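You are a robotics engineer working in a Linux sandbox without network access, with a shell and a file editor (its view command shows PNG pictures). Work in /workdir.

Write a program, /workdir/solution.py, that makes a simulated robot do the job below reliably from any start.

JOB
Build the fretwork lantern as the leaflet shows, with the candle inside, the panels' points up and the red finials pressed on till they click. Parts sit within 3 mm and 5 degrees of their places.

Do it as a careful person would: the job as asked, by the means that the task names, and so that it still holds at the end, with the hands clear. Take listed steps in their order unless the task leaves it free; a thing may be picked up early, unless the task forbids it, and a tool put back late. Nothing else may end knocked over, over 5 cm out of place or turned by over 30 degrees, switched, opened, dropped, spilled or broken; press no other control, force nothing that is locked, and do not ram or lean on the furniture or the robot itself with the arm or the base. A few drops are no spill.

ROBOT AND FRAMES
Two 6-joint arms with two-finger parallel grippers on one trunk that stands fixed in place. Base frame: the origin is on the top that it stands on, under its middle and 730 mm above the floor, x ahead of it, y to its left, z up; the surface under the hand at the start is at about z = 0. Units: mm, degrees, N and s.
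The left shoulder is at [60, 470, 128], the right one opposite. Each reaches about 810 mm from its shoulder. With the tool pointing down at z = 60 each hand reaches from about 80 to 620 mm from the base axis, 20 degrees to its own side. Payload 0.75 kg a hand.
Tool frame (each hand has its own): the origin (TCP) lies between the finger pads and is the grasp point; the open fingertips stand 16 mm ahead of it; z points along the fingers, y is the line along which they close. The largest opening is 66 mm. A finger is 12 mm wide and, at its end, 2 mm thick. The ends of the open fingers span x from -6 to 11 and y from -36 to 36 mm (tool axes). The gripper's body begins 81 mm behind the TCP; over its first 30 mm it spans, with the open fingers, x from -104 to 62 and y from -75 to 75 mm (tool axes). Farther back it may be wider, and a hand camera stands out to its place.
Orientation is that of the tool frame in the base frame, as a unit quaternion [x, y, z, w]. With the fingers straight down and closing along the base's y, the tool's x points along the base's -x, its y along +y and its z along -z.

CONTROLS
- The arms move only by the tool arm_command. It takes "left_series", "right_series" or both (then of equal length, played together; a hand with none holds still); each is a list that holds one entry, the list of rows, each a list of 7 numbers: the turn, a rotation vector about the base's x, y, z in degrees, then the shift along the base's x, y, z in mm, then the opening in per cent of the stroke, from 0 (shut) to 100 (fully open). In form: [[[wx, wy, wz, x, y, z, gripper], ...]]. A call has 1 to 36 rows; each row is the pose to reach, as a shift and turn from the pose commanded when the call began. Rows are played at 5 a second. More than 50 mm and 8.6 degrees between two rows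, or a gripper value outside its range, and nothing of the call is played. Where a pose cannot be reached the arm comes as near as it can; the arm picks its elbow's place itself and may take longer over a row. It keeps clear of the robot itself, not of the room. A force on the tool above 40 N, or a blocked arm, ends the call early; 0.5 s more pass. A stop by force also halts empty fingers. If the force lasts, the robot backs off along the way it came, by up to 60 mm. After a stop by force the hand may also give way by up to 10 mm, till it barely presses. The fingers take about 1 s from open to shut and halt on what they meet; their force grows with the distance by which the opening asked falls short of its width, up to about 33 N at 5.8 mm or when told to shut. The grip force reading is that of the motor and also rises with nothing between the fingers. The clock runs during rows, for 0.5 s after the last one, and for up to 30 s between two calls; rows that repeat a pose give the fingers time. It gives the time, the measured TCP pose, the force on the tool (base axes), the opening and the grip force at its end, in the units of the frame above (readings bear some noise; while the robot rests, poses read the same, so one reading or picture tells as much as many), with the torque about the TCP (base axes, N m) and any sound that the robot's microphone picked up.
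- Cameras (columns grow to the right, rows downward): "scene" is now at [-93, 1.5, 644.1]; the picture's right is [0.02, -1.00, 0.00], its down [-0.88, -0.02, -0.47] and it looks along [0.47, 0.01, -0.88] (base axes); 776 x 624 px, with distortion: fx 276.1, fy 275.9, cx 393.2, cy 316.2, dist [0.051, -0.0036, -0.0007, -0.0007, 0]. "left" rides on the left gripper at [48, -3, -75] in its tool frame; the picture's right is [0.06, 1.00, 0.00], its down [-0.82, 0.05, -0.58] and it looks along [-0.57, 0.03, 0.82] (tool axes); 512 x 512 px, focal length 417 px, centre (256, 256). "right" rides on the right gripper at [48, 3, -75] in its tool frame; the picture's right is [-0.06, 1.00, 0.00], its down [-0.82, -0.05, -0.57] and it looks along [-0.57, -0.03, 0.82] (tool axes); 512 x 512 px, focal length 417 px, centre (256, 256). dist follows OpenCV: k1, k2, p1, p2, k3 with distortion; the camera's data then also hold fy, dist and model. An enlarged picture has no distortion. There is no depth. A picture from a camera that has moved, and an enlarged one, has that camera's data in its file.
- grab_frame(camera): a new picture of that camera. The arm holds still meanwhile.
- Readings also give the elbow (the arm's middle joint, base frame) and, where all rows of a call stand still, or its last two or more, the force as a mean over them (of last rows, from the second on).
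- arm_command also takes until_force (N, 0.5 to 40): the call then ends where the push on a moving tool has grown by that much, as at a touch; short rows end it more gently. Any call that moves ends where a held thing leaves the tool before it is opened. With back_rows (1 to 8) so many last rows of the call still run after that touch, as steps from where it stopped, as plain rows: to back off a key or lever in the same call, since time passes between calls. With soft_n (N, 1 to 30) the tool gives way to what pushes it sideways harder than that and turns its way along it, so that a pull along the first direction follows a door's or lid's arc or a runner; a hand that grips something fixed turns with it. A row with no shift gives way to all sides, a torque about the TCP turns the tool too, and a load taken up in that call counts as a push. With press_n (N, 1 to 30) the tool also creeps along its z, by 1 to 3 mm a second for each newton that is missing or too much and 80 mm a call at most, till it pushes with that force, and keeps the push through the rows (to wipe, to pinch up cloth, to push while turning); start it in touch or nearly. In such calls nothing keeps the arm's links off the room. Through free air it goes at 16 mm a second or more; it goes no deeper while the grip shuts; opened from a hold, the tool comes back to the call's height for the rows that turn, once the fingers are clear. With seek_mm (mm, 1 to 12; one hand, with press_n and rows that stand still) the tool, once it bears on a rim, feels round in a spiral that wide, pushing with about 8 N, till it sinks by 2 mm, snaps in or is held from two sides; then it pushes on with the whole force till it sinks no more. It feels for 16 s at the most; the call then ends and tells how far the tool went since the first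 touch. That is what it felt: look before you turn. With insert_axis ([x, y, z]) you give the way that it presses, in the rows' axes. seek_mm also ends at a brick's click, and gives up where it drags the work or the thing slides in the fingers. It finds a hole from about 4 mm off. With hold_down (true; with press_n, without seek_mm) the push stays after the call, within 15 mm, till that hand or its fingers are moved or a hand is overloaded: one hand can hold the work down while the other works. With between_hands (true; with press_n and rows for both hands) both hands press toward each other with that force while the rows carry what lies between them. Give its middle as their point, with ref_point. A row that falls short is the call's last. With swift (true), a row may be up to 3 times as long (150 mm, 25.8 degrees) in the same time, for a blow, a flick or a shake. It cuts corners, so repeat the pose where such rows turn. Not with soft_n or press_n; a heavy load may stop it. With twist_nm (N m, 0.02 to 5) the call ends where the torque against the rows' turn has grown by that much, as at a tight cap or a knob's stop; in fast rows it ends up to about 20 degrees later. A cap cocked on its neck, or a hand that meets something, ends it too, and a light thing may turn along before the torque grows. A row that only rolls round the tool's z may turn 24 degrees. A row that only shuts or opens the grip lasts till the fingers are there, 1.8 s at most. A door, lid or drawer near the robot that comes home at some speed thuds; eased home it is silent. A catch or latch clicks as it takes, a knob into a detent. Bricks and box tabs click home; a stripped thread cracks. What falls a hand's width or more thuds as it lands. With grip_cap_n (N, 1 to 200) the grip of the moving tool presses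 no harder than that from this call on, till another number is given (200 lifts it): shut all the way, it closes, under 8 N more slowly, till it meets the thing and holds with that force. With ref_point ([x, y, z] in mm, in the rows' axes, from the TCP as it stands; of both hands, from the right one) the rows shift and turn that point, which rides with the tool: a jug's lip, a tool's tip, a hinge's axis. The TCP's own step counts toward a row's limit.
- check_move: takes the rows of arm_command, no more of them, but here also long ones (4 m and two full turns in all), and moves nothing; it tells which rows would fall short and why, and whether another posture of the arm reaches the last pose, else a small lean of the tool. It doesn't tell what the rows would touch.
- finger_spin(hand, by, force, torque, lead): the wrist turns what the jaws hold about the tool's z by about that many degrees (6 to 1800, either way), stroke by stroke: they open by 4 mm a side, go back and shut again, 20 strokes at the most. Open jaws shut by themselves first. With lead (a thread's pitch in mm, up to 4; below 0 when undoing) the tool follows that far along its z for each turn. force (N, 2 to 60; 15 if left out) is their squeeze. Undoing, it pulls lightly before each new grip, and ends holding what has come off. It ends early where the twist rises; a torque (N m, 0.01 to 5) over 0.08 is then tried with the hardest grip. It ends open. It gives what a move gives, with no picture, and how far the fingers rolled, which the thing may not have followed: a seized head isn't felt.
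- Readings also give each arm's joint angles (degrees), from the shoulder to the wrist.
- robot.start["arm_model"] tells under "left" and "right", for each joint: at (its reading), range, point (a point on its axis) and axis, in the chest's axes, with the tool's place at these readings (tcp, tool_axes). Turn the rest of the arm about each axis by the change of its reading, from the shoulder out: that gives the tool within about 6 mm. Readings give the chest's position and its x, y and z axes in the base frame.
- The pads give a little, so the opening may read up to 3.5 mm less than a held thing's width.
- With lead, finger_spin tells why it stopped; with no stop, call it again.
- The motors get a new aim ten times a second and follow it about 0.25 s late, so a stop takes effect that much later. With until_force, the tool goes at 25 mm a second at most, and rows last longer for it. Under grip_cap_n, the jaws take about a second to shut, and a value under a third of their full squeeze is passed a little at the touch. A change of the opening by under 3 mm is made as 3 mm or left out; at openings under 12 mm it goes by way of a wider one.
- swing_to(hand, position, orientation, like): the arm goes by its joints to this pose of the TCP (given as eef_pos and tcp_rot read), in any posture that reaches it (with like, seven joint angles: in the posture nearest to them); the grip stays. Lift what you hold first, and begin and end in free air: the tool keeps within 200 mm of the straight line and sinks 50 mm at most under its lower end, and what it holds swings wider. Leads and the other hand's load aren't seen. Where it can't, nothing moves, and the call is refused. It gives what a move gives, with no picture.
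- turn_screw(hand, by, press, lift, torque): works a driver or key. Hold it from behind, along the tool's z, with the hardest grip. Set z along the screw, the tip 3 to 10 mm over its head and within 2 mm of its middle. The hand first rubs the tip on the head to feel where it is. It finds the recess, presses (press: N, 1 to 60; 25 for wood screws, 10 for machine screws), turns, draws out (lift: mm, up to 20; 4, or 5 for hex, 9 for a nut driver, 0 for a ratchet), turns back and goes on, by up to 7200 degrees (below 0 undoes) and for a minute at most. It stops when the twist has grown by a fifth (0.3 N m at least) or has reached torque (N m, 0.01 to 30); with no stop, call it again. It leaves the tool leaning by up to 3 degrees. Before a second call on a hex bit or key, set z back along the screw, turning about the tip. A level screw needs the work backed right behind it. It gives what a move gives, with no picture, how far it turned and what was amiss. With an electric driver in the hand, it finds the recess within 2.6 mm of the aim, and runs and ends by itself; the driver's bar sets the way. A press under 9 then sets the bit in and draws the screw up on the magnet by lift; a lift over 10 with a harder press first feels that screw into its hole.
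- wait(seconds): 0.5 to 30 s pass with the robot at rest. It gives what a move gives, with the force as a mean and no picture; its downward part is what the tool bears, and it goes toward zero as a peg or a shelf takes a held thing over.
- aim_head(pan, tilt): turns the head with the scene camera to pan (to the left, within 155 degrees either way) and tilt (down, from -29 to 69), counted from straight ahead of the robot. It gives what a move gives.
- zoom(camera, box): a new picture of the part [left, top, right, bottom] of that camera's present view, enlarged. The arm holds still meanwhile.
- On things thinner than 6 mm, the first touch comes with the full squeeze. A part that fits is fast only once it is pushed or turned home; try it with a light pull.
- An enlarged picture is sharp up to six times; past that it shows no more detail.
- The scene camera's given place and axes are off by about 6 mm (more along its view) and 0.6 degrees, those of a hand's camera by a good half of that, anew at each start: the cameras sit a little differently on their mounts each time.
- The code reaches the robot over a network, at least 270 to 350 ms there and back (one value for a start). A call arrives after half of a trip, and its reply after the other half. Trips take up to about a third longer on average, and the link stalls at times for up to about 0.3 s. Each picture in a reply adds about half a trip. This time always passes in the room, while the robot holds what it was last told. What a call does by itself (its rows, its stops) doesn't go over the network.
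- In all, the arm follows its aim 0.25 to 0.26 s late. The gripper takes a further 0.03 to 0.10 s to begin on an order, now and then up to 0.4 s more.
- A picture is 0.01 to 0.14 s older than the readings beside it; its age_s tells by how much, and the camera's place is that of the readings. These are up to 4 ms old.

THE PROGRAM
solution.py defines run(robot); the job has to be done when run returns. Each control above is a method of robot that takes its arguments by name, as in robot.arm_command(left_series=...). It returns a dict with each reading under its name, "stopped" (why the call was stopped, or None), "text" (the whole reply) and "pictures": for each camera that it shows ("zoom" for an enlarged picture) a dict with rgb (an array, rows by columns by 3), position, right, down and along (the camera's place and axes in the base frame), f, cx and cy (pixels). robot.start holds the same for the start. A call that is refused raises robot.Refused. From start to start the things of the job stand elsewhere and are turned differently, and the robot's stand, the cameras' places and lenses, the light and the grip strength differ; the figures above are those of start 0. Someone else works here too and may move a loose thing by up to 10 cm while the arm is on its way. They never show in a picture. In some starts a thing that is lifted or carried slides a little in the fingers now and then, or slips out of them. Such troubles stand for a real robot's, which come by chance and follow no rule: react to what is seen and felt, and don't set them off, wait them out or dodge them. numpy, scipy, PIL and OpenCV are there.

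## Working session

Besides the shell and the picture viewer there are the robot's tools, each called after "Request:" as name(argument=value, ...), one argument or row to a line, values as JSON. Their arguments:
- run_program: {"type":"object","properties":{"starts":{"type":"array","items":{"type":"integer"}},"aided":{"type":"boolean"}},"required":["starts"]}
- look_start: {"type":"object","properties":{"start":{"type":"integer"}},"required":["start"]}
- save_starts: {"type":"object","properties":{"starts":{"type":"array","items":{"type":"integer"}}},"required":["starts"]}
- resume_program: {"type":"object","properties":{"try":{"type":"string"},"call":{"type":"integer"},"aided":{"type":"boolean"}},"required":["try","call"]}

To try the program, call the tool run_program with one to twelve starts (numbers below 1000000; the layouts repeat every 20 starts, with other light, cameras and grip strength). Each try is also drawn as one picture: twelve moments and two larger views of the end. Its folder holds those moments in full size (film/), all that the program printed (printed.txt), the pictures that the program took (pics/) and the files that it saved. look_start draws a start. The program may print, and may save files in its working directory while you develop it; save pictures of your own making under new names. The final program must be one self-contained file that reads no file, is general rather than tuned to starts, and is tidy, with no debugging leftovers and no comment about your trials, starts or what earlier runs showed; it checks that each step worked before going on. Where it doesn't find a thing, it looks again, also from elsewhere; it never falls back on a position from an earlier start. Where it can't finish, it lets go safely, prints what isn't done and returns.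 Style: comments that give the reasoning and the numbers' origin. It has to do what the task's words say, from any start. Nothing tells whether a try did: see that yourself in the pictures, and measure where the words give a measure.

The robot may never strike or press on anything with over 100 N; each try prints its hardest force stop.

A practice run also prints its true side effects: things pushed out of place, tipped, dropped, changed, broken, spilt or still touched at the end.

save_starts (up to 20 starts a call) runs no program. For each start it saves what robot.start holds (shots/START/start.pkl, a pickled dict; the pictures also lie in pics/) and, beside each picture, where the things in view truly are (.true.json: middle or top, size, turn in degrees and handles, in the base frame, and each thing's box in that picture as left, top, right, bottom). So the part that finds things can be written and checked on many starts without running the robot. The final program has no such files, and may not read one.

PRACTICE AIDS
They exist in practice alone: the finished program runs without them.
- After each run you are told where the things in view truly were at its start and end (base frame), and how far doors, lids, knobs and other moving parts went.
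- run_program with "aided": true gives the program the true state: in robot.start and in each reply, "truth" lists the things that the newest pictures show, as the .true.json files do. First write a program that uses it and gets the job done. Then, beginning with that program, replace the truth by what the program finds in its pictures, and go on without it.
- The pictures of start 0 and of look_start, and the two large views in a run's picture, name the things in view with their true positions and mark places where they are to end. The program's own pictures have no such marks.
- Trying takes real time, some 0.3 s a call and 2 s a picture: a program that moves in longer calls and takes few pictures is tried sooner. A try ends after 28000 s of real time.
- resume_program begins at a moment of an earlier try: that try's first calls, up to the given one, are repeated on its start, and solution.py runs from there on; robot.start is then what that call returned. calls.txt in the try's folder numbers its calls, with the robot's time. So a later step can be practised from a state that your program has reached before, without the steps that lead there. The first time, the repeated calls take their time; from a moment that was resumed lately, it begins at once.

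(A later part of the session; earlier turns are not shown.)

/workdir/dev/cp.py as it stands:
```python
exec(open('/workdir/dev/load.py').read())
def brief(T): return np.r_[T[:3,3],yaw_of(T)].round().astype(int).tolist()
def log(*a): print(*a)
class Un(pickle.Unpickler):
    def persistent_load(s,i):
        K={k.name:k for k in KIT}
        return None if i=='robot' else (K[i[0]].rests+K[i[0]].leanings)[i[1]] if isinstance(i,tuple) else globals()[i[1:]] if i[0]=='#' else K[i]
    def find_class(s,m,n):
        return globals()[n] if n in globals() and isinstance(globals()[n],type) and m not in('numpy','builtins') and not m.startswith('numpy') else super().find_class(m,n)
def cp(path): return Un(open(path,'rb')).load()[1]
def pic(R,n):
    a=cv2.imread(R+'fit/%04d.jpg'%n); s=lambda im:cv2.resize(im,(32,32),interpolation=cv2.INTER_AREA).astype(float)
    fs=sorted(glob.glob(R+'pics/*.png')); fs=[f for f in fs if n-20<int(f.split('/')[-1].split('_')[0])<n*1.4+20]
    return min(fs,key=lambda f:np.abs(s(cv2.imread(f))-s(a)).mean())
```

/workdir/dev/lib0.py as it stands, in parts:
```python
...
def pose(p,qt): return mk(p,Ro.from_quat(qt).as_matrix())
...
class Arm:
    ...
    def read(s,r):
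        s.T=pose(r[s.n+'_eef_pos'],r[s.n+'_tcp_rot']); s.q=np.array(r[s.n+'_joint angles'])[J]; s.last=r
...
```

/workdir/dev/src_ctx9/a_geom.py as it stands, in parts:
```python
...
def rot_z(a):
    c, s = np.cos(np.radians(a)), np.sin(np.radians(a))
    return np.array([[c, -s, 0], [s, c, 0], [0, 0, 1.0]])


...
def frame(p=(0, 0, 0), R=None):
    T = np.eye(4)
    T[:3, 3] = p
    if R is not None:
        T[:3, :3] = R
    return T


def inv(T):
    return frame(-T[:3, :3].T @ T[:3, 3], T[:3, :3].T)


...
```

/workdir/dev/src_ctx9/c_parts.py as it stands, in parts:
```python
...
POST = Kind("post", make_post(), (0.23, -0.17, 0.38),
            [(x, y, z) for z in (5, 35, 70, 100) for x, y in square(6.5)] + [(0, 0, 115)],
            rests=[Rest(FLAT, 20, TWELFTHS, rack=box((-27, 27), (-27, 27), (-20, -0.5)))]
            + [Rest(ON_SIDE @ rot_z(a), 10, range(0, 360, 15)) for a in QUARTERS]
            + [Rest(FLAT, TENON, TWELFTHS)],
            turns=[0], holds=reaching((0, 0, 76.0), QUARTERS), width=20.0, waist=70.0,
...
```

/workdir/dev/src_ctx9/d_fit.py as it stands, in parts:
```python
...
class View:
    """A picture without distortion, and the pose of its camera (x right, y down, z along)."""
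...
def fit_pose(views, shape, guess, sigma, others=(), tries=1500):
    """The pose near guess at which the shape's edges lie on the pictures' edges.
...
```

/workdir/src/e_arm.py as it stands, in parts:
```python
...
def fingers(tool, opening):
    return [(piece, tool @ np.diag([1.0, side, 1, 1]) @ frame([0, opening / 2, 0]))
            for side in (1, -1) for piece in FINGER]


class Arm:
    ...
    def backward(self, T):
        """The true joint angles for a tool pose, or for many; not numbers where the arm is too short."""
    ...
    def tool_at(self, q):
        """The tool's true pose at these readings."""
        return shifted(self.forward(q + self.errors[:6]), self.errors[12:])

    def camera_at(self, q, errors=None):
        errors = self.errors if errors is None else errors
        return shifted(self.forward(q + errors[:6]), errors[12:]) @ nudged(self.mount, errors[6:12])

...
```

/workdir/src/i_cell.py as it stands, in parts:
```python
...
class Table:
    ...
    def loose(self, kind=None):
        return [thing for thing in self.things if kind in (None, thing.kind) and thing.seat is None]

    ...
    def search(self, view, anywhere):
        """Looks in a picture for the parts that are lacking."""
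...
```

```bash
cd /workdir; dev/lg 045 90 399 1230 all | grep " try" | cut -c1-130 | head -64; ls runs/045_start90/fit | sed -n 150,175p | tr '\n' ' '; cat dev/mont.py | head -20
```

```text
412 895 try 1 miss [-1.6 -0.37 0.2 ] 0.4 turn [-0.46 -0.39 0.54] F [-0.6, -0.9, 3.6] reg [-0.22 -0.45 0.53]
423 911 try 2 miss [0.22 -0.35 -0.05] 0.3 turn [-0.56 -0.25 0.51] F [0.6, -1.6, 3.6] reg [-0.65 -0.44 0.69]
432 924 try 3 miss [-0.14 -1.26 0.39] 0.7 turn [-0.69 -0.52 1.11] F [0.5, -3.2, 6.0] reg [-0.31 -0.85 0.39]
443 940 try 4 miss [0.3 0.09 0.48] 1.1 turn [-0.87 -0.01 0.81] F [0.2, -1.7, 7.3] reg [-0.99 -0.25 0.74]
454 956 try 5 miss [0.27 -0.96 0.45] 1.1 turn [-1.03 -0.19 -0.09] F [1.0, -1.6, 5.9] reg [-0.22 -0.27 0.43]
466 976 try 6 miss [-0.95 0.76 -0.22] -0.2 turn [-0.02 -0.32 -0.01] F [0.3, -2.8, 9.1] reg [-0.46 0.33 0.46]
475 989 try 7 miss [0.3 1.16 0.28] 0.7 turn [-0.68 -0.2 0.03] F [0.2, -0.3, 1.9] reg [-0.35 -0.08 0.82]
486 1005 try 8 miss [0.32 0.08 0.15] 0.4 turn [-0.67 -0.65 0.57] F [-0.2, -0.7, 4.6] reg [-1.44 -0.63 0.38]
497 1022 try 9 miss [-1.23 -0.92 0.32] 0.9 turn [-0.77 0.12 0.07] F [-0.9, -0.4, 4.0] reg [-0.77 0.08 0.86]
508 1039 try 10 miss [0.5 0.82 0.22] 0.5 turn [-0.53 -0.37 0.53] F [0.7, -1.1, 2.1] reg [-0.35 0.03 0.63]
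534 1086 try 1 miss [-1.48 -0.22 0.18] 0.5 turn [-0.54 -0.26 1.08] F [0.1, -3.1, 6.2] reg [-1.43 -0.34 -0.07]
544 1101 try 2 miss [-0.88 0.3 0.19] 0.6 turn [-0.59 -0.07 0.03] F [-0.8, 0.3, 2.2] reg [-0.52 -0. 0.71]
555 1117 try 3 miss [-0.79 -2.45 -3.09] -2.8 turn [-0.48 -0.12 0.43] F [-0.4, -1.0, 0.8] reg [-0.68 -0.19 0.4 ]
566 1134 try 4 miss [0.15 0.07 0.24] 0.6 turn [-0.56 -0.05 0.31] F [0.4, 0.0, 2.5] reg [-0.14 0.54 0.4 ]
577 1150 try 5 miss [-0.69 1.01 0.26] 0.7 turn [-0.59 0.18 0.15] F [-0.4, 0.0, 3.0] reg [-0.23 0.03 1.05]
588 1167 try 6 miss [0.03 -0.91 0.23] 0.7 turn [-0.79 -0.12 -0.24] F [0.3, -2.4, 5.3] reg [-0.34 0.07 0.6 ]
599 1183 try 7 miss [0.78 -0.26 0.24] 0.7 turn [-0.65 -0.05 0.31] F [0.4, 0.4, 2.6] reg [-0.23 -0. 0.6 ]
608 1196 try 8 miss [0.14 0.37 0.2 ] 0.6 turn [-0.63 -0.16 0.27] F [-0.6, 0.4, 3.5] reg [-0.44 0.12 0.54]
617 1209 try 9 miss [0.54 0.6 0.17] 0.5 turn [-0.6 -0.19 0.14] F [0.3, 0.7, 2.7] reg [-0.46 0.15 0.49]
626 1222 try 10 miss [-0.48 -1.04 0.19] 0.6 turn [-0.54 0.16 -0.22] F [0.3, -0.9, 4.5] reg [-0.19 -0.03 0.4 ]
667 1309 try 1 miss [-1.2 -0.04 0.32] 0.8 turn [-0.85 -0.17 0.44] F [0.2, -1.8, 2.4] reg [-0.77 0.65 0.68]
678 1326 try 2 miss [-0.8 -0.29 0.2 ] 0.5 turn [-0.58 -0.34 0.64] F [-0.3, -2.5, 4.2] reg [-0.06 -0.3 0.73]
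689 1343 try 3 miss [-0.3 -2.22 -6.44] -6.2 turn [-0.52 -0.28 0.19] F [1.4, -2.4, 0.7] reg [-0.51 0.39 0.24]
730 1434 try 1 miss [2.42 0.96 0.45] 0.8 turn [-0.61 -0.32 0.23] F [0.6, -0.8, 2.5] reg [-0.03 -0.3 0.88]
741 1450 try 2 miss [1.65 0.01 0.35] 0.8 turn [-0.66 -0.12 0.01] F [0.3, -1.9, 5.1] reg [0.07 -0.16 0.71]
752 1466 try 3 miss [0.48 -0.94 0.47] 1.0 turn [-0.8 -0.23 0.4 ] F [0.3, -1.2, 4.4] reg [0.16 -0.29 0.61]
763 1482 try 4 miss [-1.14 -1.19 0.52] 1.1 turn [-0.88 -0. 0.27] F [-0.2, 0.0, 2.8] reg [-0.09 -0.48 0.48]
774 1498 try 5 miss [0.49 0.1 0.47] 1.0 turn [-0.81 -0.28 0.4 ] F [-0.6, 0.1, 2.2] reg [0.09 -0.24 0.47]
784 1513 try 6 miss [1.12 -1.23 0.45] 1.0 turn [-0.78 -0.18 0.32] F [0.8, -3.2, 5.6] reg [-0.05 0.01 0.66]
796 1532 try 7 miss [0.49 2.72 -1.32] 0.6 turn [2.51 -1.03 -0. ] F [-0.4, -0.9, 4.6] reg [0.33 -0.19 0.63]
807 1549 try 8 miss [0.41 2.7 -1.29] 0.4 turn [2.27 -0.89 0.1 ] F [-0.9, -1.5, 4.1] reg [0.1 -0.31 0.62]
849 1638 try 1 miss [-1.63 -0.37 0.03] 0.0 turn [-0.04 -0.31 -0.14] F [0.3, -0.3, 2.7] reg [0.06 0.35 0.74]
860 1654 try 2 miss [-0.09 -0.43 0.59] 1.1 turn [-0.8 -0.21 0.28] F [0.2, -2.1, 5.8] reg [-0.39 0.24 0.65]
871 1671 try 3 miss [-0.51 0.62 0.16] 0.5 turn [-0.59 -0.27 0.16] F [-1.0, 1.0, 2.0] reg [-0.01 -0.2 0.5 ]
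881 1686 try 4 miss [0.52 1.19 0.25] 0.4 turn [-0.3 -0.13 0.77] F [-0.5, 0.6, 3.0] reg [-0.2 0.23 0.62]
892 1703 try 5 miss [-0.18 0.62 -0.87] 0.2 turn [1.38 -0.6 0.3 ] F [0.2, -1.9, 4.3] reg [-0. 0.24 0.72]
903 1720 try 6 miss [-1.08 -0.67 0.5 ] 0.9 turn [-0.6 -0.11 -0.05] F [-0.7, 0.0, 2.9] reg [-0.35 0.32 0.78]
914 1736 try 7 miss [-0.59 -0.12 0.43] 0.9 turn [-0.73 -0.14 -0.62] F [0.3, 0.4, 3.4] reg [-0.11 0.37 0.8 ]
925 1753 try 8 miss [0.85 -1.15 0.46] 1.0 turn [-0.74 -0.12 0.28] F [0.3, -1.2, 5.1] reg [-0.25 0.43 0.66]
936 1770 try 9 miss [-1.06 -0.63 0.39] 0.9 turn [-0.73 0.1 0.13] F [-0.3, -2.3, 5.1] reg [-0.25 0.26 0.81]
947 1787 try 10 miss [1.02 0.53 0.31] 0.6 turn [-0.52 -0.27 0.27] F [0.1, -2.0, 3.7] reg [-0.08 0.73 0.57]
973 1841 try 1 miss [-1.79 -0.45 0.4 ] 0.7 turn [-0.44 0.13 0.51] F [-0.4, -1.7, 6.0] reg [-0.12 0.39 0.66]
984 1857 try 2 miss [-0.67 1.14 0.32] 0.7 turn [-0.53 -0.12 0.28] F [0.0, -1.0, 3.7] reg [-0.42 0.38 0.57]
995 1873 try 3 miss [-0.34 -0.74 0.31] 0.7 turn [-0.57 -0.16 0.09] F [1.5, -2.2, 5.0] reg [-0.01 0.75 0.65]
1006 1890 try 4 miss [-0.24 -0.35 0.32] 0.7 turn [-0.55 -0.21 -0.2 ] F [0.6, -0.1, 4.8] reg [0.05 0.52 0.55]
1015 1902 try 5 miss [-0.45 -1.05 0.32] 0.7 turn [-0.57 0.04 0.77] F [1.2, -2.5, 6.1] reg [-0.35 0.23 0.28]
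1026 1918 try 6 miss [-0.52 -2.05 -4.84] -4.7 turn [-0.23 -0.05 -0.25] F [-0.1, -0.7, -1.4] reg [-0.41 0.36 0.67]
1075 2033 try 1 miss [-1.58 0.38 0.45] 0.9 turn [-0.69 -0.02 0.02] F [0.3, -2.4, 3.4] reg [-0.22 0.76 0.73]
1086 2050 try 2 miss [-0.62 0.65 0.25] 0.6 turn [-0.51 -0.22 -0.22] F [0.5, -0.5, 4.8] reg [-0.05 0.53 0.78]
1098 2068 try 3 miss [-0.85 0.09 -0.65] -0.1 turn [0.79 -0.37 -0.03] F [0.4, -0.5, 5.5] reg [0.12 0.36 1.06]
1109 2086 try 4 miss [0.26 2.59 -1.89] 0.3 turn [3.07 -0.57 -0.48] F [-1.2, 0.5, 3.4] reg [0.18 0.66 0.98]
1118 2099 try 5 miss [-0.07 -0.47 0.26] 0.6 turn [-0.5 -0.24 0.48] F [0.2, 0.1, 2.3] reg [0.26 0.54 0.71]
1130 2118 try 6 miss [1.1 2.94 -1.37] 0.7 turn [2.86 -0.76 -0.13] F [0.5, -0.2, 4.4] reg [0.12 0.36 0.66]
1159 2175 try 1 miss [-1.45 0.54 0.12] 0.3 turn [-0.19 0.08 0.25] F [-1.0, 0.3, 5.3] reg [0.14 0.31 0.78]
1170 2191 try 2 miss [-0.01 -1.02 0.05] 0.1 turn [-0.08 -0.01 -0.07] F [1.0, -2.7, 5.0] reg [0.03 0.22 0.71]
1180 2205 try 3 miss [-0.38 0.02 0.23] 0.5 turn [-0.42 0. -0.06] F [-0.8, 0.6, 4.7] reg [-0.06 0.69 0.83]
1191 2221 try 4 miss [-0.29 -0.85 0.49] 1.0 turn [-0.78 -0.02 -0.18] F [1.3, -2.2, 4.8] reg [0.06 0.42 0.48]
1202 2236 try 5 miss [-0.25 -0.35 0.58] 1.2 turn [-0.86 -0.22 0.11] F [1.0, -1.9, 4.3] reg [0.33 0.87 0.61]
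1213 2252 try 6 miss [-0.51 0.88 -11.28] -10.5 turn [1.15 -0.2 0.33] F [0.7, -0.9, 0.1] reg [0.12 0.54 0.66]
0410.jpg 0411.jpg 0412.jpg 0414.jpg 0415.jpg 0416.jpg 0421.jpg 0422.jpg 0423.jpg 0425.jpg 0426.jpg 0427.jpg 0430.jpg 0431.jpg 0432.jpg 0434.jpg 0435.jpg 0436.jpg 0441.jpg 0442.jpg 0443.jpg 0445.jpg 0446.jpg 0447.jpg 0452.jpg 0453.jpg import sys
from PIL import Image, ImageDraw
# usage: mont.py out cols width files...
out=sys.argv[1]; cols=int(sys.argv[2]); w=int(sys.argv[3]); fs=sys.argv[4:]
ims=[Image.open(f).convert('RGB') for f in fs]
ims=[i.resize((w,int(i.height*w/i.width)),Image.LANCZOS) for i in ims]
h=max(i.height for i in ims)
W=Image.new('RGB',(cols*w,h*((len(ims)+cols-1)//cols)))
for k,i in enumerate(ims):
    ImageDraw.Draw(i).text((3,3),fs[k].split('/')[-1],fill=(255,255,0))
    W.paste(i,((k%cols)*w,(k//cols)*h))
W.save(out)
```

```bash
cd /workdir; R=runs/045_start90/fit; python3 dev/mont.py /tmp/m.png 3 640 $R/0421.jpg $R/0422.jpg $R/0423.jpg $R/0441.jpg $R/0442.jpg $R/0443.jpg; dev/lg 045 90 100 312 | grep "post direct\|left at" | cut -c1-170
```

```text
127 326 left at 0.99 290 [-0.59 -0.58 -0.29 -0.04 -0.18 0. ] 2
151 375 left at 0.89 104 [0.41 -1.05 -0.16 -0.07 0.19 0. ] 2
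151 375 post direct left 0.3 lean 10 [184.2, 227.7, 20.1, 0.9, -0.1, -90.9] [298.1, -17.3, 22.0, -0.0, -0.0, -110.0]
204 471 left at 0.94 644 [-0.15 -0.37 -0.06 0. -0. 0.1 ] 3
204 471 post direct left 0.1 lean 0 [182.8, 172.9, 20.1, 0.1, -0.3, -0.8] [329.4, 69.3, 22.0, 0.0, 0.0, -20.1]
228 521 left at 0.93 443 [-0.13 -0.43 -0.09 -0.1 -0.04 0.25] 2
228 521 post direct left 0.1 lean 0 [184.5, 281.0, 20.0, -0.2, -0.4, 89.7] [242.6, 101.0, 22.0, 0.0, 0.0, 70.0]
230 528 post direct left 0.0 lean 0 [183.7, 280.6, 20.7, -0.0, 0.0, -0.3] [242.6, 101.0, 22.0, 0.0, 0.0, 70.0]
269 594 left at 0.78 371 [0.17 0.14 0.39 0.23 0.16 0.34] 2
269 594 left at 0.71 216 [-0.07 0.37 -0.15 0.23 0.17 0.24] 1
269 594 post direct left 0.5 lean 0 [185.1, 334.8, 19.9, -0.0, -0.2, -0.9] [211.2, 14.5, 22.0, 0.0, 0.0, 160.1]
312 672 left at 0.92 335 [0.11 0.24 -0.12 0.12 0.09 0.22] 2
```

View /tmp/m.png

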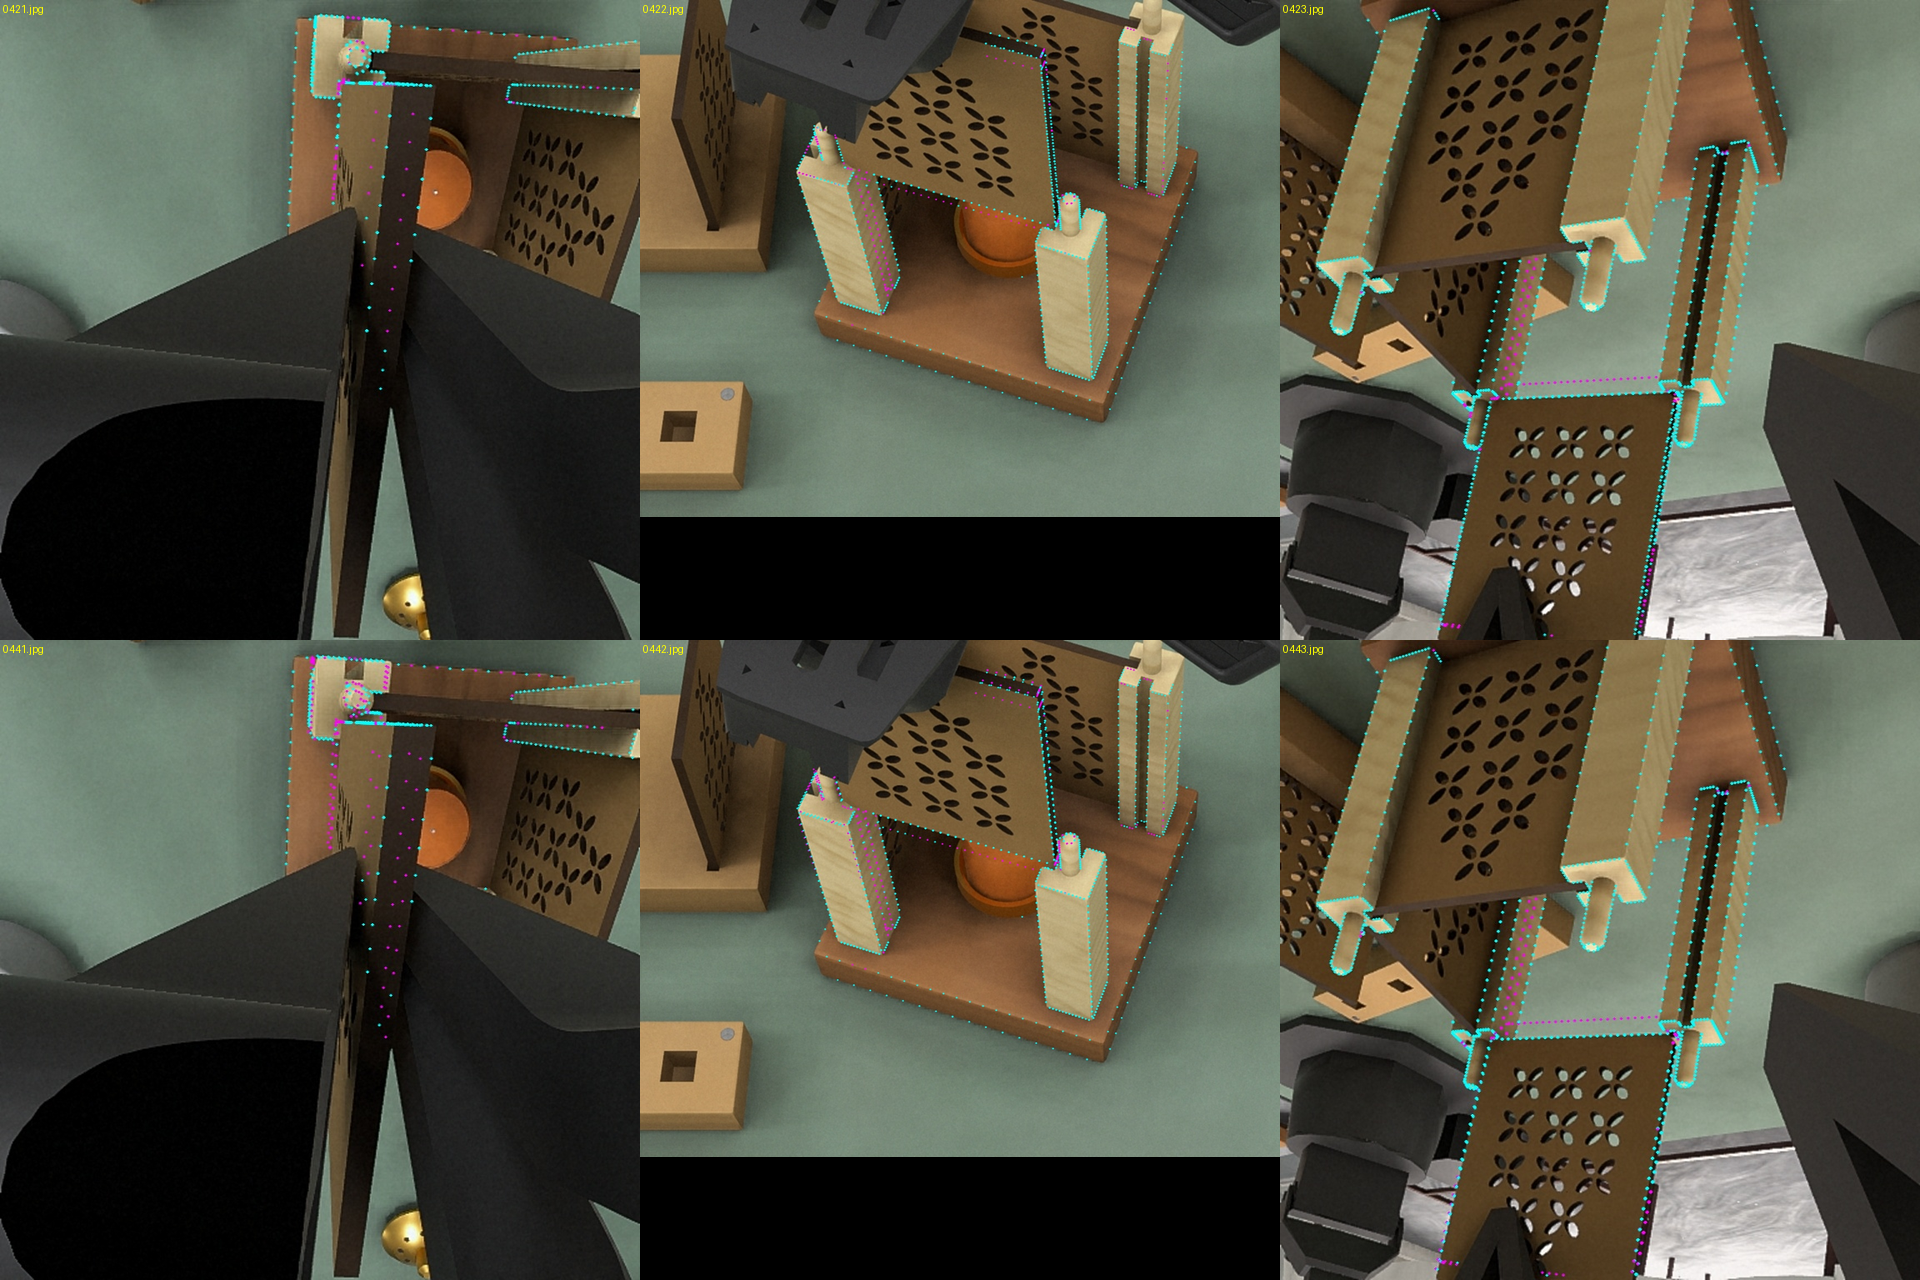

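```bash
cd /workdir; R=runs/045_start90; awk '$1>=228 && $1<=246' $R/fits.txt | cut -c1-170 | head -40; dev/lg 045 90 226 270 | cut -c1-170 | head -14; ls $R/fit | awk '$1>"0226" && $1<"0246"' | tr '\n' ' '; cat src/d_fit.py
```

```text
228 foot 0.99 228:129/130 moved [-0.15  0.11 -0.   -0.    0.    0.08] sd [0.08 0.07 0.03 0.02 0.02 0.09]
228 foot 0.99 228:129/130 moved [ 0.01  0.   -0.04 -0.    0.02  0.  ] sd [0.22 0.08 0.38 0.09 0.09 0.08]
230 post 0.95 230:179/188 moved [-0.7  -0.4   0.74 -0.11  0.37 -0.18] sd [0.09 0.13 0.35 0.09 0.06 0.29]
230 post 0.74 230:175/236 moved [-0.7  -0.38  0.72 -0.09  0.37 -0.16] sd [0.09 0.14 0.35 0.1  0.06 0.29]
230 post 0.73 230:200/273 moved [-0.74 -0.37  0.72 -0.13  0.38  0.02] sd [0.08 0.13 0.35 0.1  0.05 0.29]
230 post 0.91 230:204/225 moved [-0.73 -0.39  0.72 -0.14  0.37 -0.01] sd [0.08 0.13 0.34 0.09 0.05 0.3 ]
232 post 0.88 232:199/225 moved [-0.12  0.16 -0.05 -0.05 -0.05 -0.25] sd [0.08 0.13 0.33 0.09 0.06 0.3 ]
232 post 0.93 232:174/188 moved [-0.12  0.17  0.02 -0.01 -0.04 -0.38] sd [0.1  0.13 0.34 0.09 0.06 0.29]
232 post 0.71 232:167/236 moved [-0.13  0.22 -0.    0.04 -0.04 -0.38] sd [0.09 0.14 0.34 0.1  0.06 0.29]
232 post 0.70 232:192/273 moved [-0.13  0.22 -0.04  0.01 -0.05 -0.26] sd [0.08 0.14 0.34 0.1  0.06 0.29]
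237 post 0.90 237:143/160 moved [ 1.31 -0.22  0.16  0.15 -0.36 -0.64] sd [0.12 0.11 0.15 0.08 0.07 0.33]
237 post 0.90 237:141/156 moved [ 1.34 -0.23  0.15  0.15 -0.37 -0.48] sd [0.12 0.11 0.15 0.08 0.07 0.32]
237 post 0.90 237:141/156 moved [ 1.34 -0.23  5.12  0.16 -0.37 -0.47] sd [0.12 0.11 0.15 0.08 0.07 0.32]
237 post 0.59 237:85/143 moved [ 1.8  -1.64  2.8  -0.8  -0.61 -0.04] sd [0.15 0.12 0.27 0.11 0.08 0.4 ]
240 foot 1.00 240:126/126 moved [-0.05  0.01 -0.   -0.    0.    0.03] sd [0.08 0.09 0.03 0.02 0.02 0.1 ]
239 foot 1.00 239:88/88 moved [-0.63  0.02 -0.16  0.01 -0.    0.01] sd [0.09 0.2  0.36 0.1  0.1  0.1 ]
240 foot 1.00 240:126/126 moved [ 0.02 -0.   -0.04 -0.01  0.   -0.  ] sd [0.22 0.09 0.41 0.09 0.09 0.08]
239 post 0.83 239:141/155 240:106/142 moved [ 0.16  0.24  0.14  0.1  -0.14  0.17] sd [0.09 0.06 0.12 0.04 0.06 0.21]
239 post 0.83 239:140/154 240:106/142 moved [ 0.16  0.24  0.15  0.1  -0.14  0.21] sd [0.09 0.07 0.12 0.04 0.06 0.23]
239 post 0.83 239:139/154 240:106/142 moved [ 0.17  0.25  5.13  0.1  -0.13  0.26] sd [0.09 0.07 0.12 0.04 0.06 0.23]
239 post 0.53 239:83/149 240:69/137 moved [-0.12  0.22  1.41  0.04 -0.06  0.1 ] sd [0.14 0.09 0.2  0.05 0.09 0.28]
246 foot 0.98 246:120/122 moved [ 0.   -0.09 -0.   -0.    0.    0.03] sd [0.08 0.09 0.03 0.02 0.02 0.09]
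245 foot 0.90 245:87/93 moved [-0.59  0.17 -0.27  0.01 -0.   -0.01] sd [0.09 0.19 0.34 0.1  0.1  0.09]
246 foot 0.98 246:120/122 moved [ 0.   -0.01 -0.01 -0.01  0.   -0.  ] sd [0.23 0.1  0.44 0.09 0.09 0.08]
245 post 0.82 245:141/153 246:96/136 moved [-0.7   0.71 -0.05  0.5   0.53 -0.03] sd [0.09 0.07 0.12 0.04 0.06 0.22]
245 post 0.82 245:141/153 246:96/136 moved [-0.7   0.71 -0.06  0.51  0.53 -0.03] sd [0.09 0.07 0.12 0.04 0.06 0.23]
245 post 0.82 245:141/153 246:96/136 moved [-0.7   0.72  4.93  0.51  0.53 -0.03] sd [0.09 0.07 0.12 0.04 0.06 0.23]
245 post 0.57 245:81/143 246:71/125 moved [-0.85  0.77  1.66  0.5   0.51  0.07] sd [0.13 0.09 0.2  0.06 0.09 0.29]
228 521 left at 0.93 443 [-0.13 -0.43 -0.09 -0.1 -0.04 0.25] 2
228 521 post direct left 0.1 lean 0 [184.5, 281.0, 20.0, -0.2, -0.4, 89.7] [242.6, 101.0, 22.0, 0.0, 0.0, 70.0]
230 528 seen 0.91 [-0.73 -0.39 0.72 0.12 0.4 -90.01]
230 528 post direct left 0.0 lean 0 [183.7, 280.6, 20.7, -0.0, 0.0, -0.3] [242.6, 101.0, 22.0, 0.0, 0.0, 70.0]
232 532 seen 0.88 [-0.12 0.16 -0.05 -0.05 -0.05 -0.25]
237 542 hold [-0.41 1.31 0.45 -0.3 0.19 0.41] 19.1
240 548 aim 0 miss [-1.91 1.72 7.14] turn [0.51 0.36 -0.08] reg [-0.65 0. -0.15]
246 558 try 1 miss [0.4 -0.85 -0.77] -0.8 turn [0.41 0.28 0.04] F [-0.3, 1.2, 6.8] reg [-0.58 0.17 -0.26]
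249 562 aim 1 miss [0.96 -0.59 3.01] turn [0.61 0.2 0.05] reg [-0.8 -0.08 -0.27]
255 572 try 2 miss [-0.51 -1.87 -0.04] -0.0 turn [-0.29 0.05 -0.04] F [0.8, 1.0, 6.8] reg [-0.76 -0.23 -0.18]
258 575 aim 2 miss [0.41 -2.73 3.97] turn [-0.32 -0.06 -0.08] reg [-0.75 -0.16 -0.14]
264 586 try 3 miss [-0.13 0.18 -4.01] -4.0 turn [-0.19 0.08 0.04] F [0.3, -0.5, -1.2] reg [-0.97 -0.25 -0.17]
265 590 lower 0 3.0 [0.7 0.05 0.23 -0.15 -0.07 0.09] [-1.3, 1.9, 3.3]
269 594 left at 0.78 371 [0.17 0.14 0.39 0.23 0.16 0.34] 2
0227.jpg 0228.jpg 0230.jpg 0232.jpg 0237.jpg 0239.jpg 0240.jpg 0245.jpg 
# ----------------------------------------------------------------------------
# Pictures, and fitting a shape's edges to them.
# ----------------------------------------------------------------------------
class View:
    """A picture without distortion, and the pose of its camera (x right, y down, z along)."""

    def __init__(self, picture):
        self.rgb = picture["rgb"]
        self.smooth = cv2.GaussianBlur(self.rgb.astype(np.float32), (0, 0), 0.7)
        axes = np.c_[picture["right"], picture["down"], picture["along"]]
        self.pose = frame(picture["position"], Rotation.from_matrix(axes).as_matrix())
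        self.f = picture["f"]
        # The given centre counts from the picture's corner, array indices from the first pixel's middle.
        self.centre = np.array([picture["cx"], picture["cy"]]) - 0.5
        self.size = np.array(self.rgb.shape[1::-1])
        self.tool = frame()     # the pose of the hand that the camera rides on
        self.screens = []       # the parts of the robot that are in the picture

    def correct(self, C):
        """Moves the camera, and the robot with it."""
        self.pose, self.tool = C @ self.pose, C @ self.tool
        self.screens = [(solid, C @ T) for solid, T in self.screens]

    @property
    def eye(self):
        return self.pose[:3, 3]

    def project(self, points):
        c = apply(inv(self.pose), points)
        return self.centre + self.f * c[..., :2] / np.maximum(c[..., 2:], 1e-3)

    def ray(self, pixel):
        xy = (np.asarray(pixel, float) - self.centre) / self.f
        return np.concatenate([xy, np.ones_like(xy[..., :1])], axis=-1) @ self.pose[:3, :3].T

    def on_level(self, pixel, z):
        d = self.ray(pixel)
        return self.eye + d * (z - self.eye[2]) / np.minimum(d[..., 2:], -1e-3)

    def shows(self, points, border=3):
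        uv = self.project(points)
        return ((uv > border) & (uv < self.size - 1 - border)).all(axis=-1)

    def colours(self, uv):
        uv = np.asarray(uv, np.float32)
        grid = uv.reshape(uv.shape[0], -1, 2)
        out = cv2.remap(self.smooth, grid[..., 0], grid[..., 1], cv2.INTER_LINEAR, borderMode=cv2.BORDER_REPLICATE)
        return out.reshape(*uv.shape[:-1], 3)


def enlarged(robot, camera, view, point, times):
    """A new picture of what a camera with this view has round a point, enlarged so many times."""
    half = view.size / times / 2
    middle = np.clip(view.project(point), half, view.size - half)
    return View(robot.zoom(camera=camera, box=np.r_[middle - half, middle + half].tolist())["pictures"]["zoom"])


def warmth(rgb):
    """Every part of the kit is redder than it is blue; the table, the leaflet and the robot are not."""
    return (rgb[..., 0] - rgb[..., 2]) / (rgb[..., 0] + rgb[..., 2] + 12.0)


class Matches:
    """For each visible edge sample of a shape: the likeliest picture edges along its normal."""
    PEAKS = 4

    def __init__(self, view, shape, T, others, spread):
        rows = shape.seen_from(apply(inv(T), view.eye))
        points = apply(T, rows[:, :3])
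        along = view.project(points + 0.01 * rows[:, 3:6] @ T[:3, :3].T) - view.project(points)
        depth = (points - view.eye) @ view.pose[:3, 2]
        keep = view.shows(points) & (depth > 10)
        keep &= np.linalg.norm(along, axis=1) * depth / (0.01 * view.f) > 0.08     # not seen end-on
        keep[keep] = ~(hidden(view.eye, points[keep], shape.placed(T), -0.12)
                       | hidden(view.eye, points[keep], others, 0.4)
                       | hidden(view.eye, points[keep], view.screens, 0.0))
        self.rows, self.points, depth = rows[keep], points[keep], depth[keep]
        self.count = len(self.rows)
        if not self.count:
            return
        along = unit(along[keep])
        self.normal = np.c_[-along[:, 1], along[:, 0]]      # to the edge's right, away from the material
        self.uv = view.project(self.points)
        self.scale = view.f / depth                         # pixels per mm
        slant = ((self.uv - view.centre) / view.f * self.normal).sum(axis=1)
        pull = np.c_[self.normal, -slant] @ view.pose[:3, :3].T * self.scale[:, None]
        self.jacobian = np.c_[pull, np.radians(np.cross(self.points - T[:3, 3], pull))]
        self.doubt = np.sqrt(((self.jacobian @ spread) ** 2).sum(axis=1))
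        self._find_peaks(view, along, int(np.clip(2.5 * np.percentile(self.doubt, 90) + 4, 5, 90)))

    def _find_peaks(self, view, along, reach):
        steps = np.arange(-reach - 2, reach + 3, dtype=float)
        line = self.uv[:, None] + steps[None, :, None] * self.normal[:, None]
        profile = sum(view.colours(line + k * along[:, None]) for k in (-1.5, 0, 1.5)) / 3
        change = (profile[:, 2:] - profile[:, :-2]) / 2
        steep = np.linalg.norm(change, axis=2)
        before, here, after = steep[:, :-2], steep[:, 1:-1], steep[:, 2:]
        inner, outer = profile[:, :-4], profile[:, 4:]
        # Contrast is taken relative to the brightness; 4 % a pixel is about what wood grain gives.
        contrast = here / (np.linalg.norm(profile[:, 2:-2], axis=2) + 40)
        strength = contrast ** 2 / (contrast ** 2 + 0.035 ** 2)
        strength *= (here > before) & (here >= after)
        strength *= np.maximum(warmth(inner), warmth(outer)) > 0.07
        strength *= (self.rows[:, 6, None] != Shape.RIM) | (outer.sum(axis=2) < inner.sum(axis=2))
        inside = ((line[:, 2:-2] > 1) & (line[:, 2:-2] < view.size - 2)).all(axis=2)
        strength *= inside
        offset = steps[2:-2] + 0.5 * (before - after) / np.minimum(before - 2 * here + after, -1e-6) * (strength > 0)
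        near = np.exp(-0.5 * (offset / (2 * self.doubt[:, None] + 3)) ** 2)
        best = np.argsort(-strength * near, axis=1)[:, :self.PEAKS]
        self.offset = np.take_along_axis(offset, best, axis=1)
        self.strength = np.take_along_axis(strength, best, axis=1)


class Fit:
    """A fitted pose, its covariance, and the share of the visible edges that were found in the picture."""

    def __init__(self, pose, covariance, support, count):
        self.pose, self.covariance, self.support, self.count = pose, covariance, support, count

    @property
    def sigma(self):
        return np.sqrt(np.diag(self.covariance))

    @property
    def merit(self):
        """For choosing among fits: edges found count for it, and edges missed count double against it."""
        return self.count * (3 * self.support - 2)


def fit_pose(views, shape, guess, sigma, others=(), tries=1500):
    """The pose near guess at which the shape's edges lie on the pictures' edges.

    sigma says how far off the guess may be: six standard deviations (shift, turn) or a covariance.
    Many poses drawn from that spread are scored first, since a part's edges run close beside
    one another and a plain descent would settle on the wrong one.
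    """
    prior = np.diag(np.square(sigma, dtype=float)) if np.ndim(sigma) == 1 else np.array(sigma)
    stiffness, root = np.linalg.inv(prior), np.linalg.cholesky(prior)
    rng = np.random.default_rng(0)
    T, result = guess, Fit(guess, prior, 0.0, 0)
    for share, draws in ((1.0, tries), (0.35, tries // 3), (0.08, 0), (0.02, 0)):
        found = [m for m in (Matches(v, shape, T, others, share * root) for v in views) if m.count]
        if sum(m.count for m in found) < 6:
            return Fit(guess, prior, 0.0, 0)
        J, offset, strength, doubt, scale, rows = (
            np.concatenate([getattr(m, k) for m in found])
            for k in ("jacobian", "offset", "strength", "doubt", "scale", "rows"))
        weight = rows[:, 7]
        sharp = np.hypot(0.55, 0.1 * scale)         # pixels: blur, and 0.1 mm for the model
        moved = difference(T, guess)

        def agreement(d, width):
            miss = offset - (d @ J.T)[..., None]
            return strength * np.exp(-0.5 * (miss / width[:, None]) ** 2)

        def score(d, width):
            far = np.einsum("...i,ij,...j", d + moved, stiffness, d + moved)
            return agreement(d, width).max(axis=-1) @ weight - 0.004 * weight.sum() * far

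        def descend(d, widths):
            for width in widths:
                agree = agreement(d, width)
                total = agree.sum(axis=1)
                target = (agree * offset).sum(axis=1) / (total + 1e-9)
                # Neighbouring samples share their errors, so about three count as one.
                w = weight * total / (total + 0.3) / width ** 2 / 3
                H = J.T @ (J * w[:, None]) + stiffness
                d = np.linalg.solve(H, J.T @ (w * target) - stiffness @ moved)
            return d, H

        starts = np.zeros((1, 6))
        if draws:
            drawn = (rng.standard_normal((draws, 6)) @ (share * root).T).astype(np.float32)
            marks = np.concatenate([score(part, np.hypot(sharp, 0.25 * doubt))
                                    for part in np.array_split(drawn, 1 + draws // 200)])
            starts = np.vstack([starts, drawn[np.argsort(-marks)[:10]]])
        widths = [np.hypot(sharp, k * doubt) for k in (0.25, 0.25, 0.15, 0.1, 0.05, 0, 0, 0)]
        d, H = max((descend(d, widths) for d in starts), key=lambda r: score(r[0], sharp))
        T = nudged(T, d)
        hits = (np.abs(offset - (J @ d)[:, None]) < 2 * sharp[:, None]) & (strength > 0.25)
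        result = Fit(T, np.linalg.inv(H), float(hits.any(axis=1) @ weight / weight.sum()), len(weight))
    return result
```

```bash
cd /workdir; cat > /tmp/a.py <<'EOF'
exec(open('/workdir/dev/cp.py').read())
R='/workdir/runs/045_start90/'
f=pic(R,230); print(f); im=cv2.imread(f); cv2.imwrite('/tmp/m.png',cv2.resize(im,None,fx=2,fy=2,interpolation=cv2.INTER_CUBIC))
EOF
python3 /tmp/a.py
# margins between the quarters in all runs so far
python3 - <<'EOF'
import glob,re,collections
import numpy as np
out=[]
for f in sorted(glob.glob('/workdir/runs/04[1-9]_*/fits.txt'))+sorted(glob.glob('/workdir/runs/038_*/fits.txt')):
    G=collections.defaultdict(list)
    for l in open(f):
        m=re.match(r'(\d+) post [\d.]+ \d+:(\d+)/(\d+) moved',l)
        if m: G[int(m[1])].append((int(m[2]),int(m[3])))
    for n,v in G.items():
        if len(v)==4 and len({c for h,c in v})>2 and min(h/c for h,c in v)>0.6:
            me=[3*h-2*c for h,c in v]; o=np.argsort(me)[::-1]
            out.append((me[o[0]]-me[o[1]],f.split('/')[-2],n,o[0],v))
out.sort()
print(len(out))
for o in out[:25]: print(o)
print(np.percentile([o[0] for o in out],[10,25,50,75]))
EOF
```

```text
/workdir/runs/045_start90/pics/266_left.png
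61
(1, '045_start90', 230, np.int64(3), [(179, 188), (175, 236), (200, 273), (204, 225)])
(1, '045_start90', 232, np.int64(0), [(199, 225), (174, 188), (167, 236), (192, 273)])
(17, '042_start60', 225, np.int64(0), [(137, 154), (134, 205), (125, 206), (132, 155)])
(18, '038_start50', 151, np.int64(0), [(134, 152), (128, 152), (124, 202), (130, 203)])
(22, '042_start63', 149, np.int64(0), [(134, 153), (126, 152), (122, 203), (132, 204)])
(22, '042_start64', 134, np.int64(0), [(199, 206), (144, 154), (138, 154), (191, 205)])
(23, '041_start79', 320, np.int64(0), [(197, 207), (143, 155), (135, 154), (188, 205)])
(25, '042_start60', 148, np.int64(0), [(185, 204), (133, 152), (121, 152), (176, 203)])
(25, '042_start68', 136, np.int64(0), [(192, 204), (138, 152), (131, 152), (183, 203)])
(25, '045_start73', 206, np.int64(0), [(169, 186), (120, 140), (112, 140), (160, 185)])
(25, '045_start87', 134, np.int64(0), [(190, 205), (135, 153), (126, 152), (181, 204)])
(25, '045_start99', 293, np.int64(0), [(140, 156), (131, 155), (127, 206), (137, 207)])
(26, '041_start71', 256, np.int64(0), [(189, 206), (137, 155), (128, 154), (179, 204)])
(26, '042_start63', 212, np.int64(0), [(183, 204), (130, 154), (123, 154), (175, 205)])
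(26, '042_start66', 256, np.int64(0), [(182, 204), (135, 154), (124, 153), (174, 205)])
(28, '038_start50', 127, np.int64(0), [(195, 203), (139, 152), (130, 152), (185, 202)])
(28, '041_start71', 201, np.int64(0), [(185, 203), (132, 152), (124, 152), (175, 202)])
(28, '045_start83', 134, np.int64(0), [(187, 203), (131, 152), (124, 152), (177, 202)])
(29, '042_start72', 176, np.int64(0), [(187, 207), (135, 155), (126, 154), (176, 205)])
(29, '045_start99', 261, np.int64(0), [(191, 205), (138, 154), (127, 155), (182, 206)])
(30, '042_start65', 256, np.int64(0), [(130, 141), (120, 141), (116, 186), (127, 187)])
(30, '042_start67', 158, np.int64(0), [(129, 139), (119, 139), (116, 186), (127, 187)])
(31, '042_start65', 192, np.int64(0), [(182, 187), (171, 186), (123, 140), (130, 139)])
(31, '042_start66', 152, np.int64(0), [(187, 204), (131, 152), (122, 152), (176, 203)])
(31, '042_start70', 145, np.int64(0), [(181, 204), (135, 153), (126, 153), (170, 203)])
[23. 28. 33. 40.]
```

View /tmp/m.png

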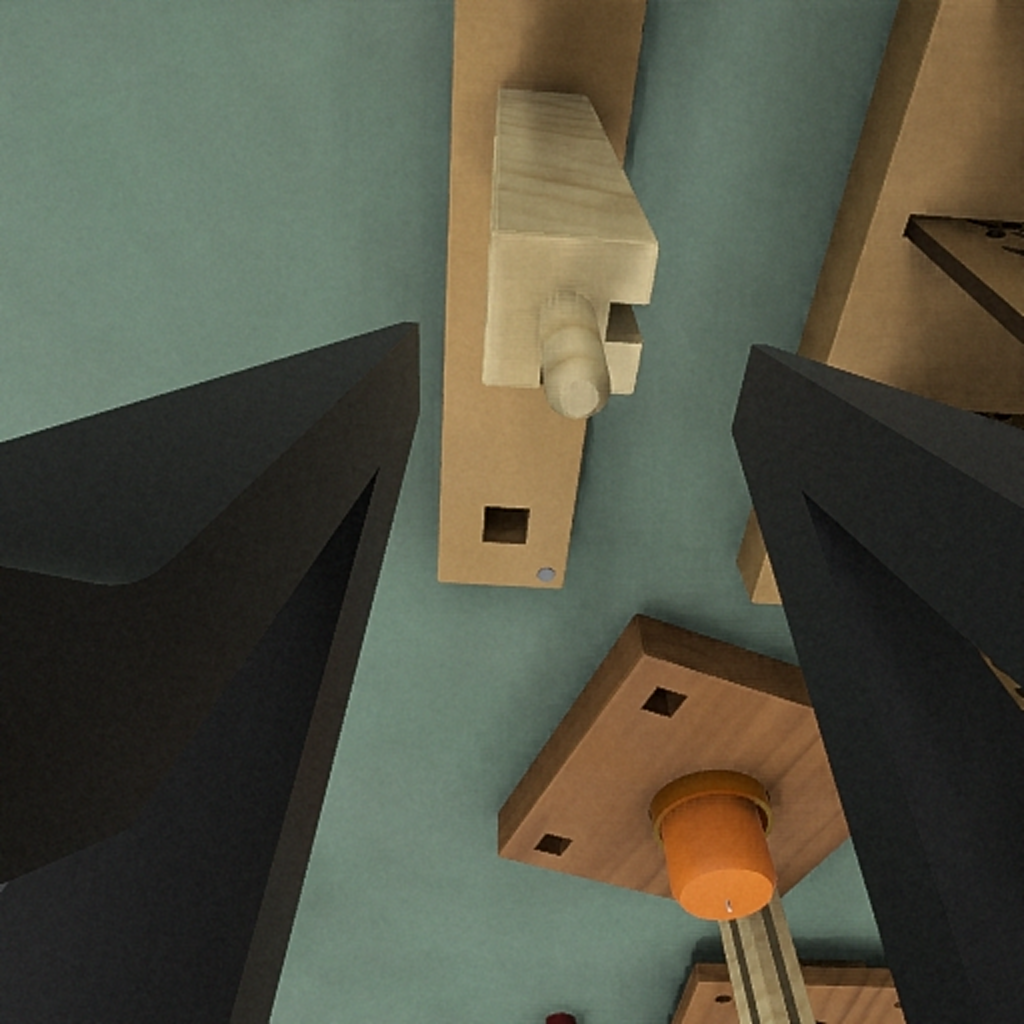

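```bash
cd /workdir; cat runs/045_start90/pics/266_left.json | head -c 600; echo; ls runs/045_start90/pics | sed -n 500,540p | tr '\n' ' '; ls runs | tr '\n' ' '; grep -n "def hidden" -A12 src/b_shape.py
```

```text
{"position": [181.1, 335.9, 237.2], "right": [0.9977, 0.0635, -0.0218], "down": [0.0656, -0.8542, 0.5158], "along": [0.0142, -0.516, -0.8565], "f": 416.9, "cx": 256.0, "cy": 256.0, "age_s": 0.049}
276_left.png 277_zoom.json 277_zoom.png 282_left.json 282_left.png 283_zoom.json 283_zoom.png 286_left.json 286_left.png 287_zoom.json 287_zoom.png 292_left.json 292_left.png 293_zoom.json 293_zoom.png 295_left.json 295_left.png 296_zoom.json 296_zoom.png 301_left.json 301_left.png 302_zoom.json 302_zoom.png 307_left.json 307_left.png 308_zoom.json 308_zoom.png 311_left.json 311_left.png 317_left.json 317_left.png 321_left.json 321_left.png 322_zoom.json 322_zoom.png 327_left.json 327_left.png 328_zoom.json 328_zoom.png 330_left.json 330_left.png 027_start1 027_start3 027_start4 028_start10 028_start11 028_start12 028_start13 028_start2 028_start5 028_start6 028_start7 028_start8 028_start9 029_start6 030_start11 030_start13 030_start14 030_start16 030_start17 030_start18 030_start2 030_start6 030_start7 030_start8 031_start14 032_start10 032_start13 032_start20 032_start21 032_start25 032_start31 032_start34 032_start36 032_start37 032_start39 032_start6 032_start8 033_start15 034_start15 035_start13 035_start25 035_start37 035_start39 035_start41 035_start42 035_start43 035_start44 035_start47 035_start49 035_start6 035_start8 036_start39 036_start6 037_start13 037_start25 037_start37 037_start39 037_start41 037_start42 037_start43 037_start44 037_start47 037_start49 037_start50 037_start8 038_start25 038_start50 039_start15 040_start15 041_start71 041_start79 042_start60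 042_start61 042_start62 042_start63 042_start64 042_start65 042_start66 042_start67 042_start68 042_start69 042_start70 042_start72 043_start3 044_start3 045_start73 045_start74 045_start76 045_start78 045_start83 045_start85 045_start87 045_start90 045_start97 045_start99 139:def hidden(eye, points, solids, margin):
140-    out = np.zeros(len(points), bool)
141-    for solid, T in solids:
142-        back = inv(T)
143-        out |= solid.hides(apply(back, eye), apply(back, points), margin)
144-    return out
145-
146-
147-def square(half, centre=(0, 0)):
148-    return [(centre[0] + half * i, centre[1] + half * j) for i, j in ((1, 1), (-1, 1), (-1, -1), (1, -1))]
149-
```

```bash
cd /workdir; cat > /tmp/ds.py <<'EOF'
exec(open('/workdir/dev/cp.py').read())
import json,re
data=[]
TRUE={336:0,282:90,228:-90,174:0}
for R in sorted(glob.glob('/workdir/runs/03[578]_*/')+glob.glob('/workdir/runs/04[125]_*/')):
    if not os.path.exists(R+'cp_install2.pkl') or not os.path.exists(R+'fit'): continue
    try: j=cp(R+'cp_install2.pkl')
    except Exception as e: print(R,'old',repr(e)[:60]); continue
    L=open(R+'log.txt').read().split('\n'); posts=sorted(j.loose(POST),key=lambda t:-t.pose[1,3])
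    if len(posts)!=4: continue
    fs=sorted(glob.glob(R+'pics/*_left.png')); small={}
    for i,l in enumerate(L):
        m=re.search(r'post direct left .* lean -?\d+ (\[.*?\])',l)
        if not m or ' seen ' not in L[i+1]: continue
        P=eval(m[1]); n=int(L[i+1].split()[0])
        k=int(np.argmin([np.hypot(*(t.pose[:2,3]-P[:2])) for t in posts]))
        if np.hypot(*(posts[k].pose[:2,3]-P[:2]))>5 or not os.path.exists(R+'fit/%04d.jpg'%n): continue
        s=lambda im:cv2.resize(im,(32,32),interpolation=cv2.INTER_AREA).astype(float)
        a=s(cv2.imread(R+'fit/%04d.jpg'%n))
        c=[f for f in fs if n-5<int(f.split('/')[-1].split('_')[0])<n+90]
        f=min(c,key=lambda f:np.abs(s(cv2.imread(f))-a).mean())
        p=json.load(open(f[:-3]+'json')); p['rgb']=cv2.imread(f)[...,::-1].copy()
        arm=j.arms[0]; v=View(p); q=arm.backward(v.pose@inv(arm.mount)); v.pose=arm.camera_at(q); v.tool=arm.tool_at(q); v.screens=fingers(v.tool,34.)
        T=frame(posts[k].pose[:3,3],rot_z((0,90,-90,0)[k]))
        fit=fit_pose([v],POST.shape,T,[3,3,.8,1,1,3],j.racks,2500)
        data.append((R.split('/')[-2],n,v,fit.pose,fit.support))
print(len(data))
pickle.dump([(a,n,dict(rgb=v.rgb,pose=v.pose,tool=v.tool,f=v.f),T,s) for a,n,v,T,s in data],open('/workdir/dev/posts.pkl','wb'))
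print(sorted(round(d[4],2) for d in data)[:10])
EOF
time python3 /tmp/ds.py
```

```text
153
[0.78, 0.8, 0.81, 0.82, 0.84, 0.84, 0.85, 0.86, 0.86, 0.86]
real	0m36.169s
user	0m34.193s
sys	0m1.398s
```

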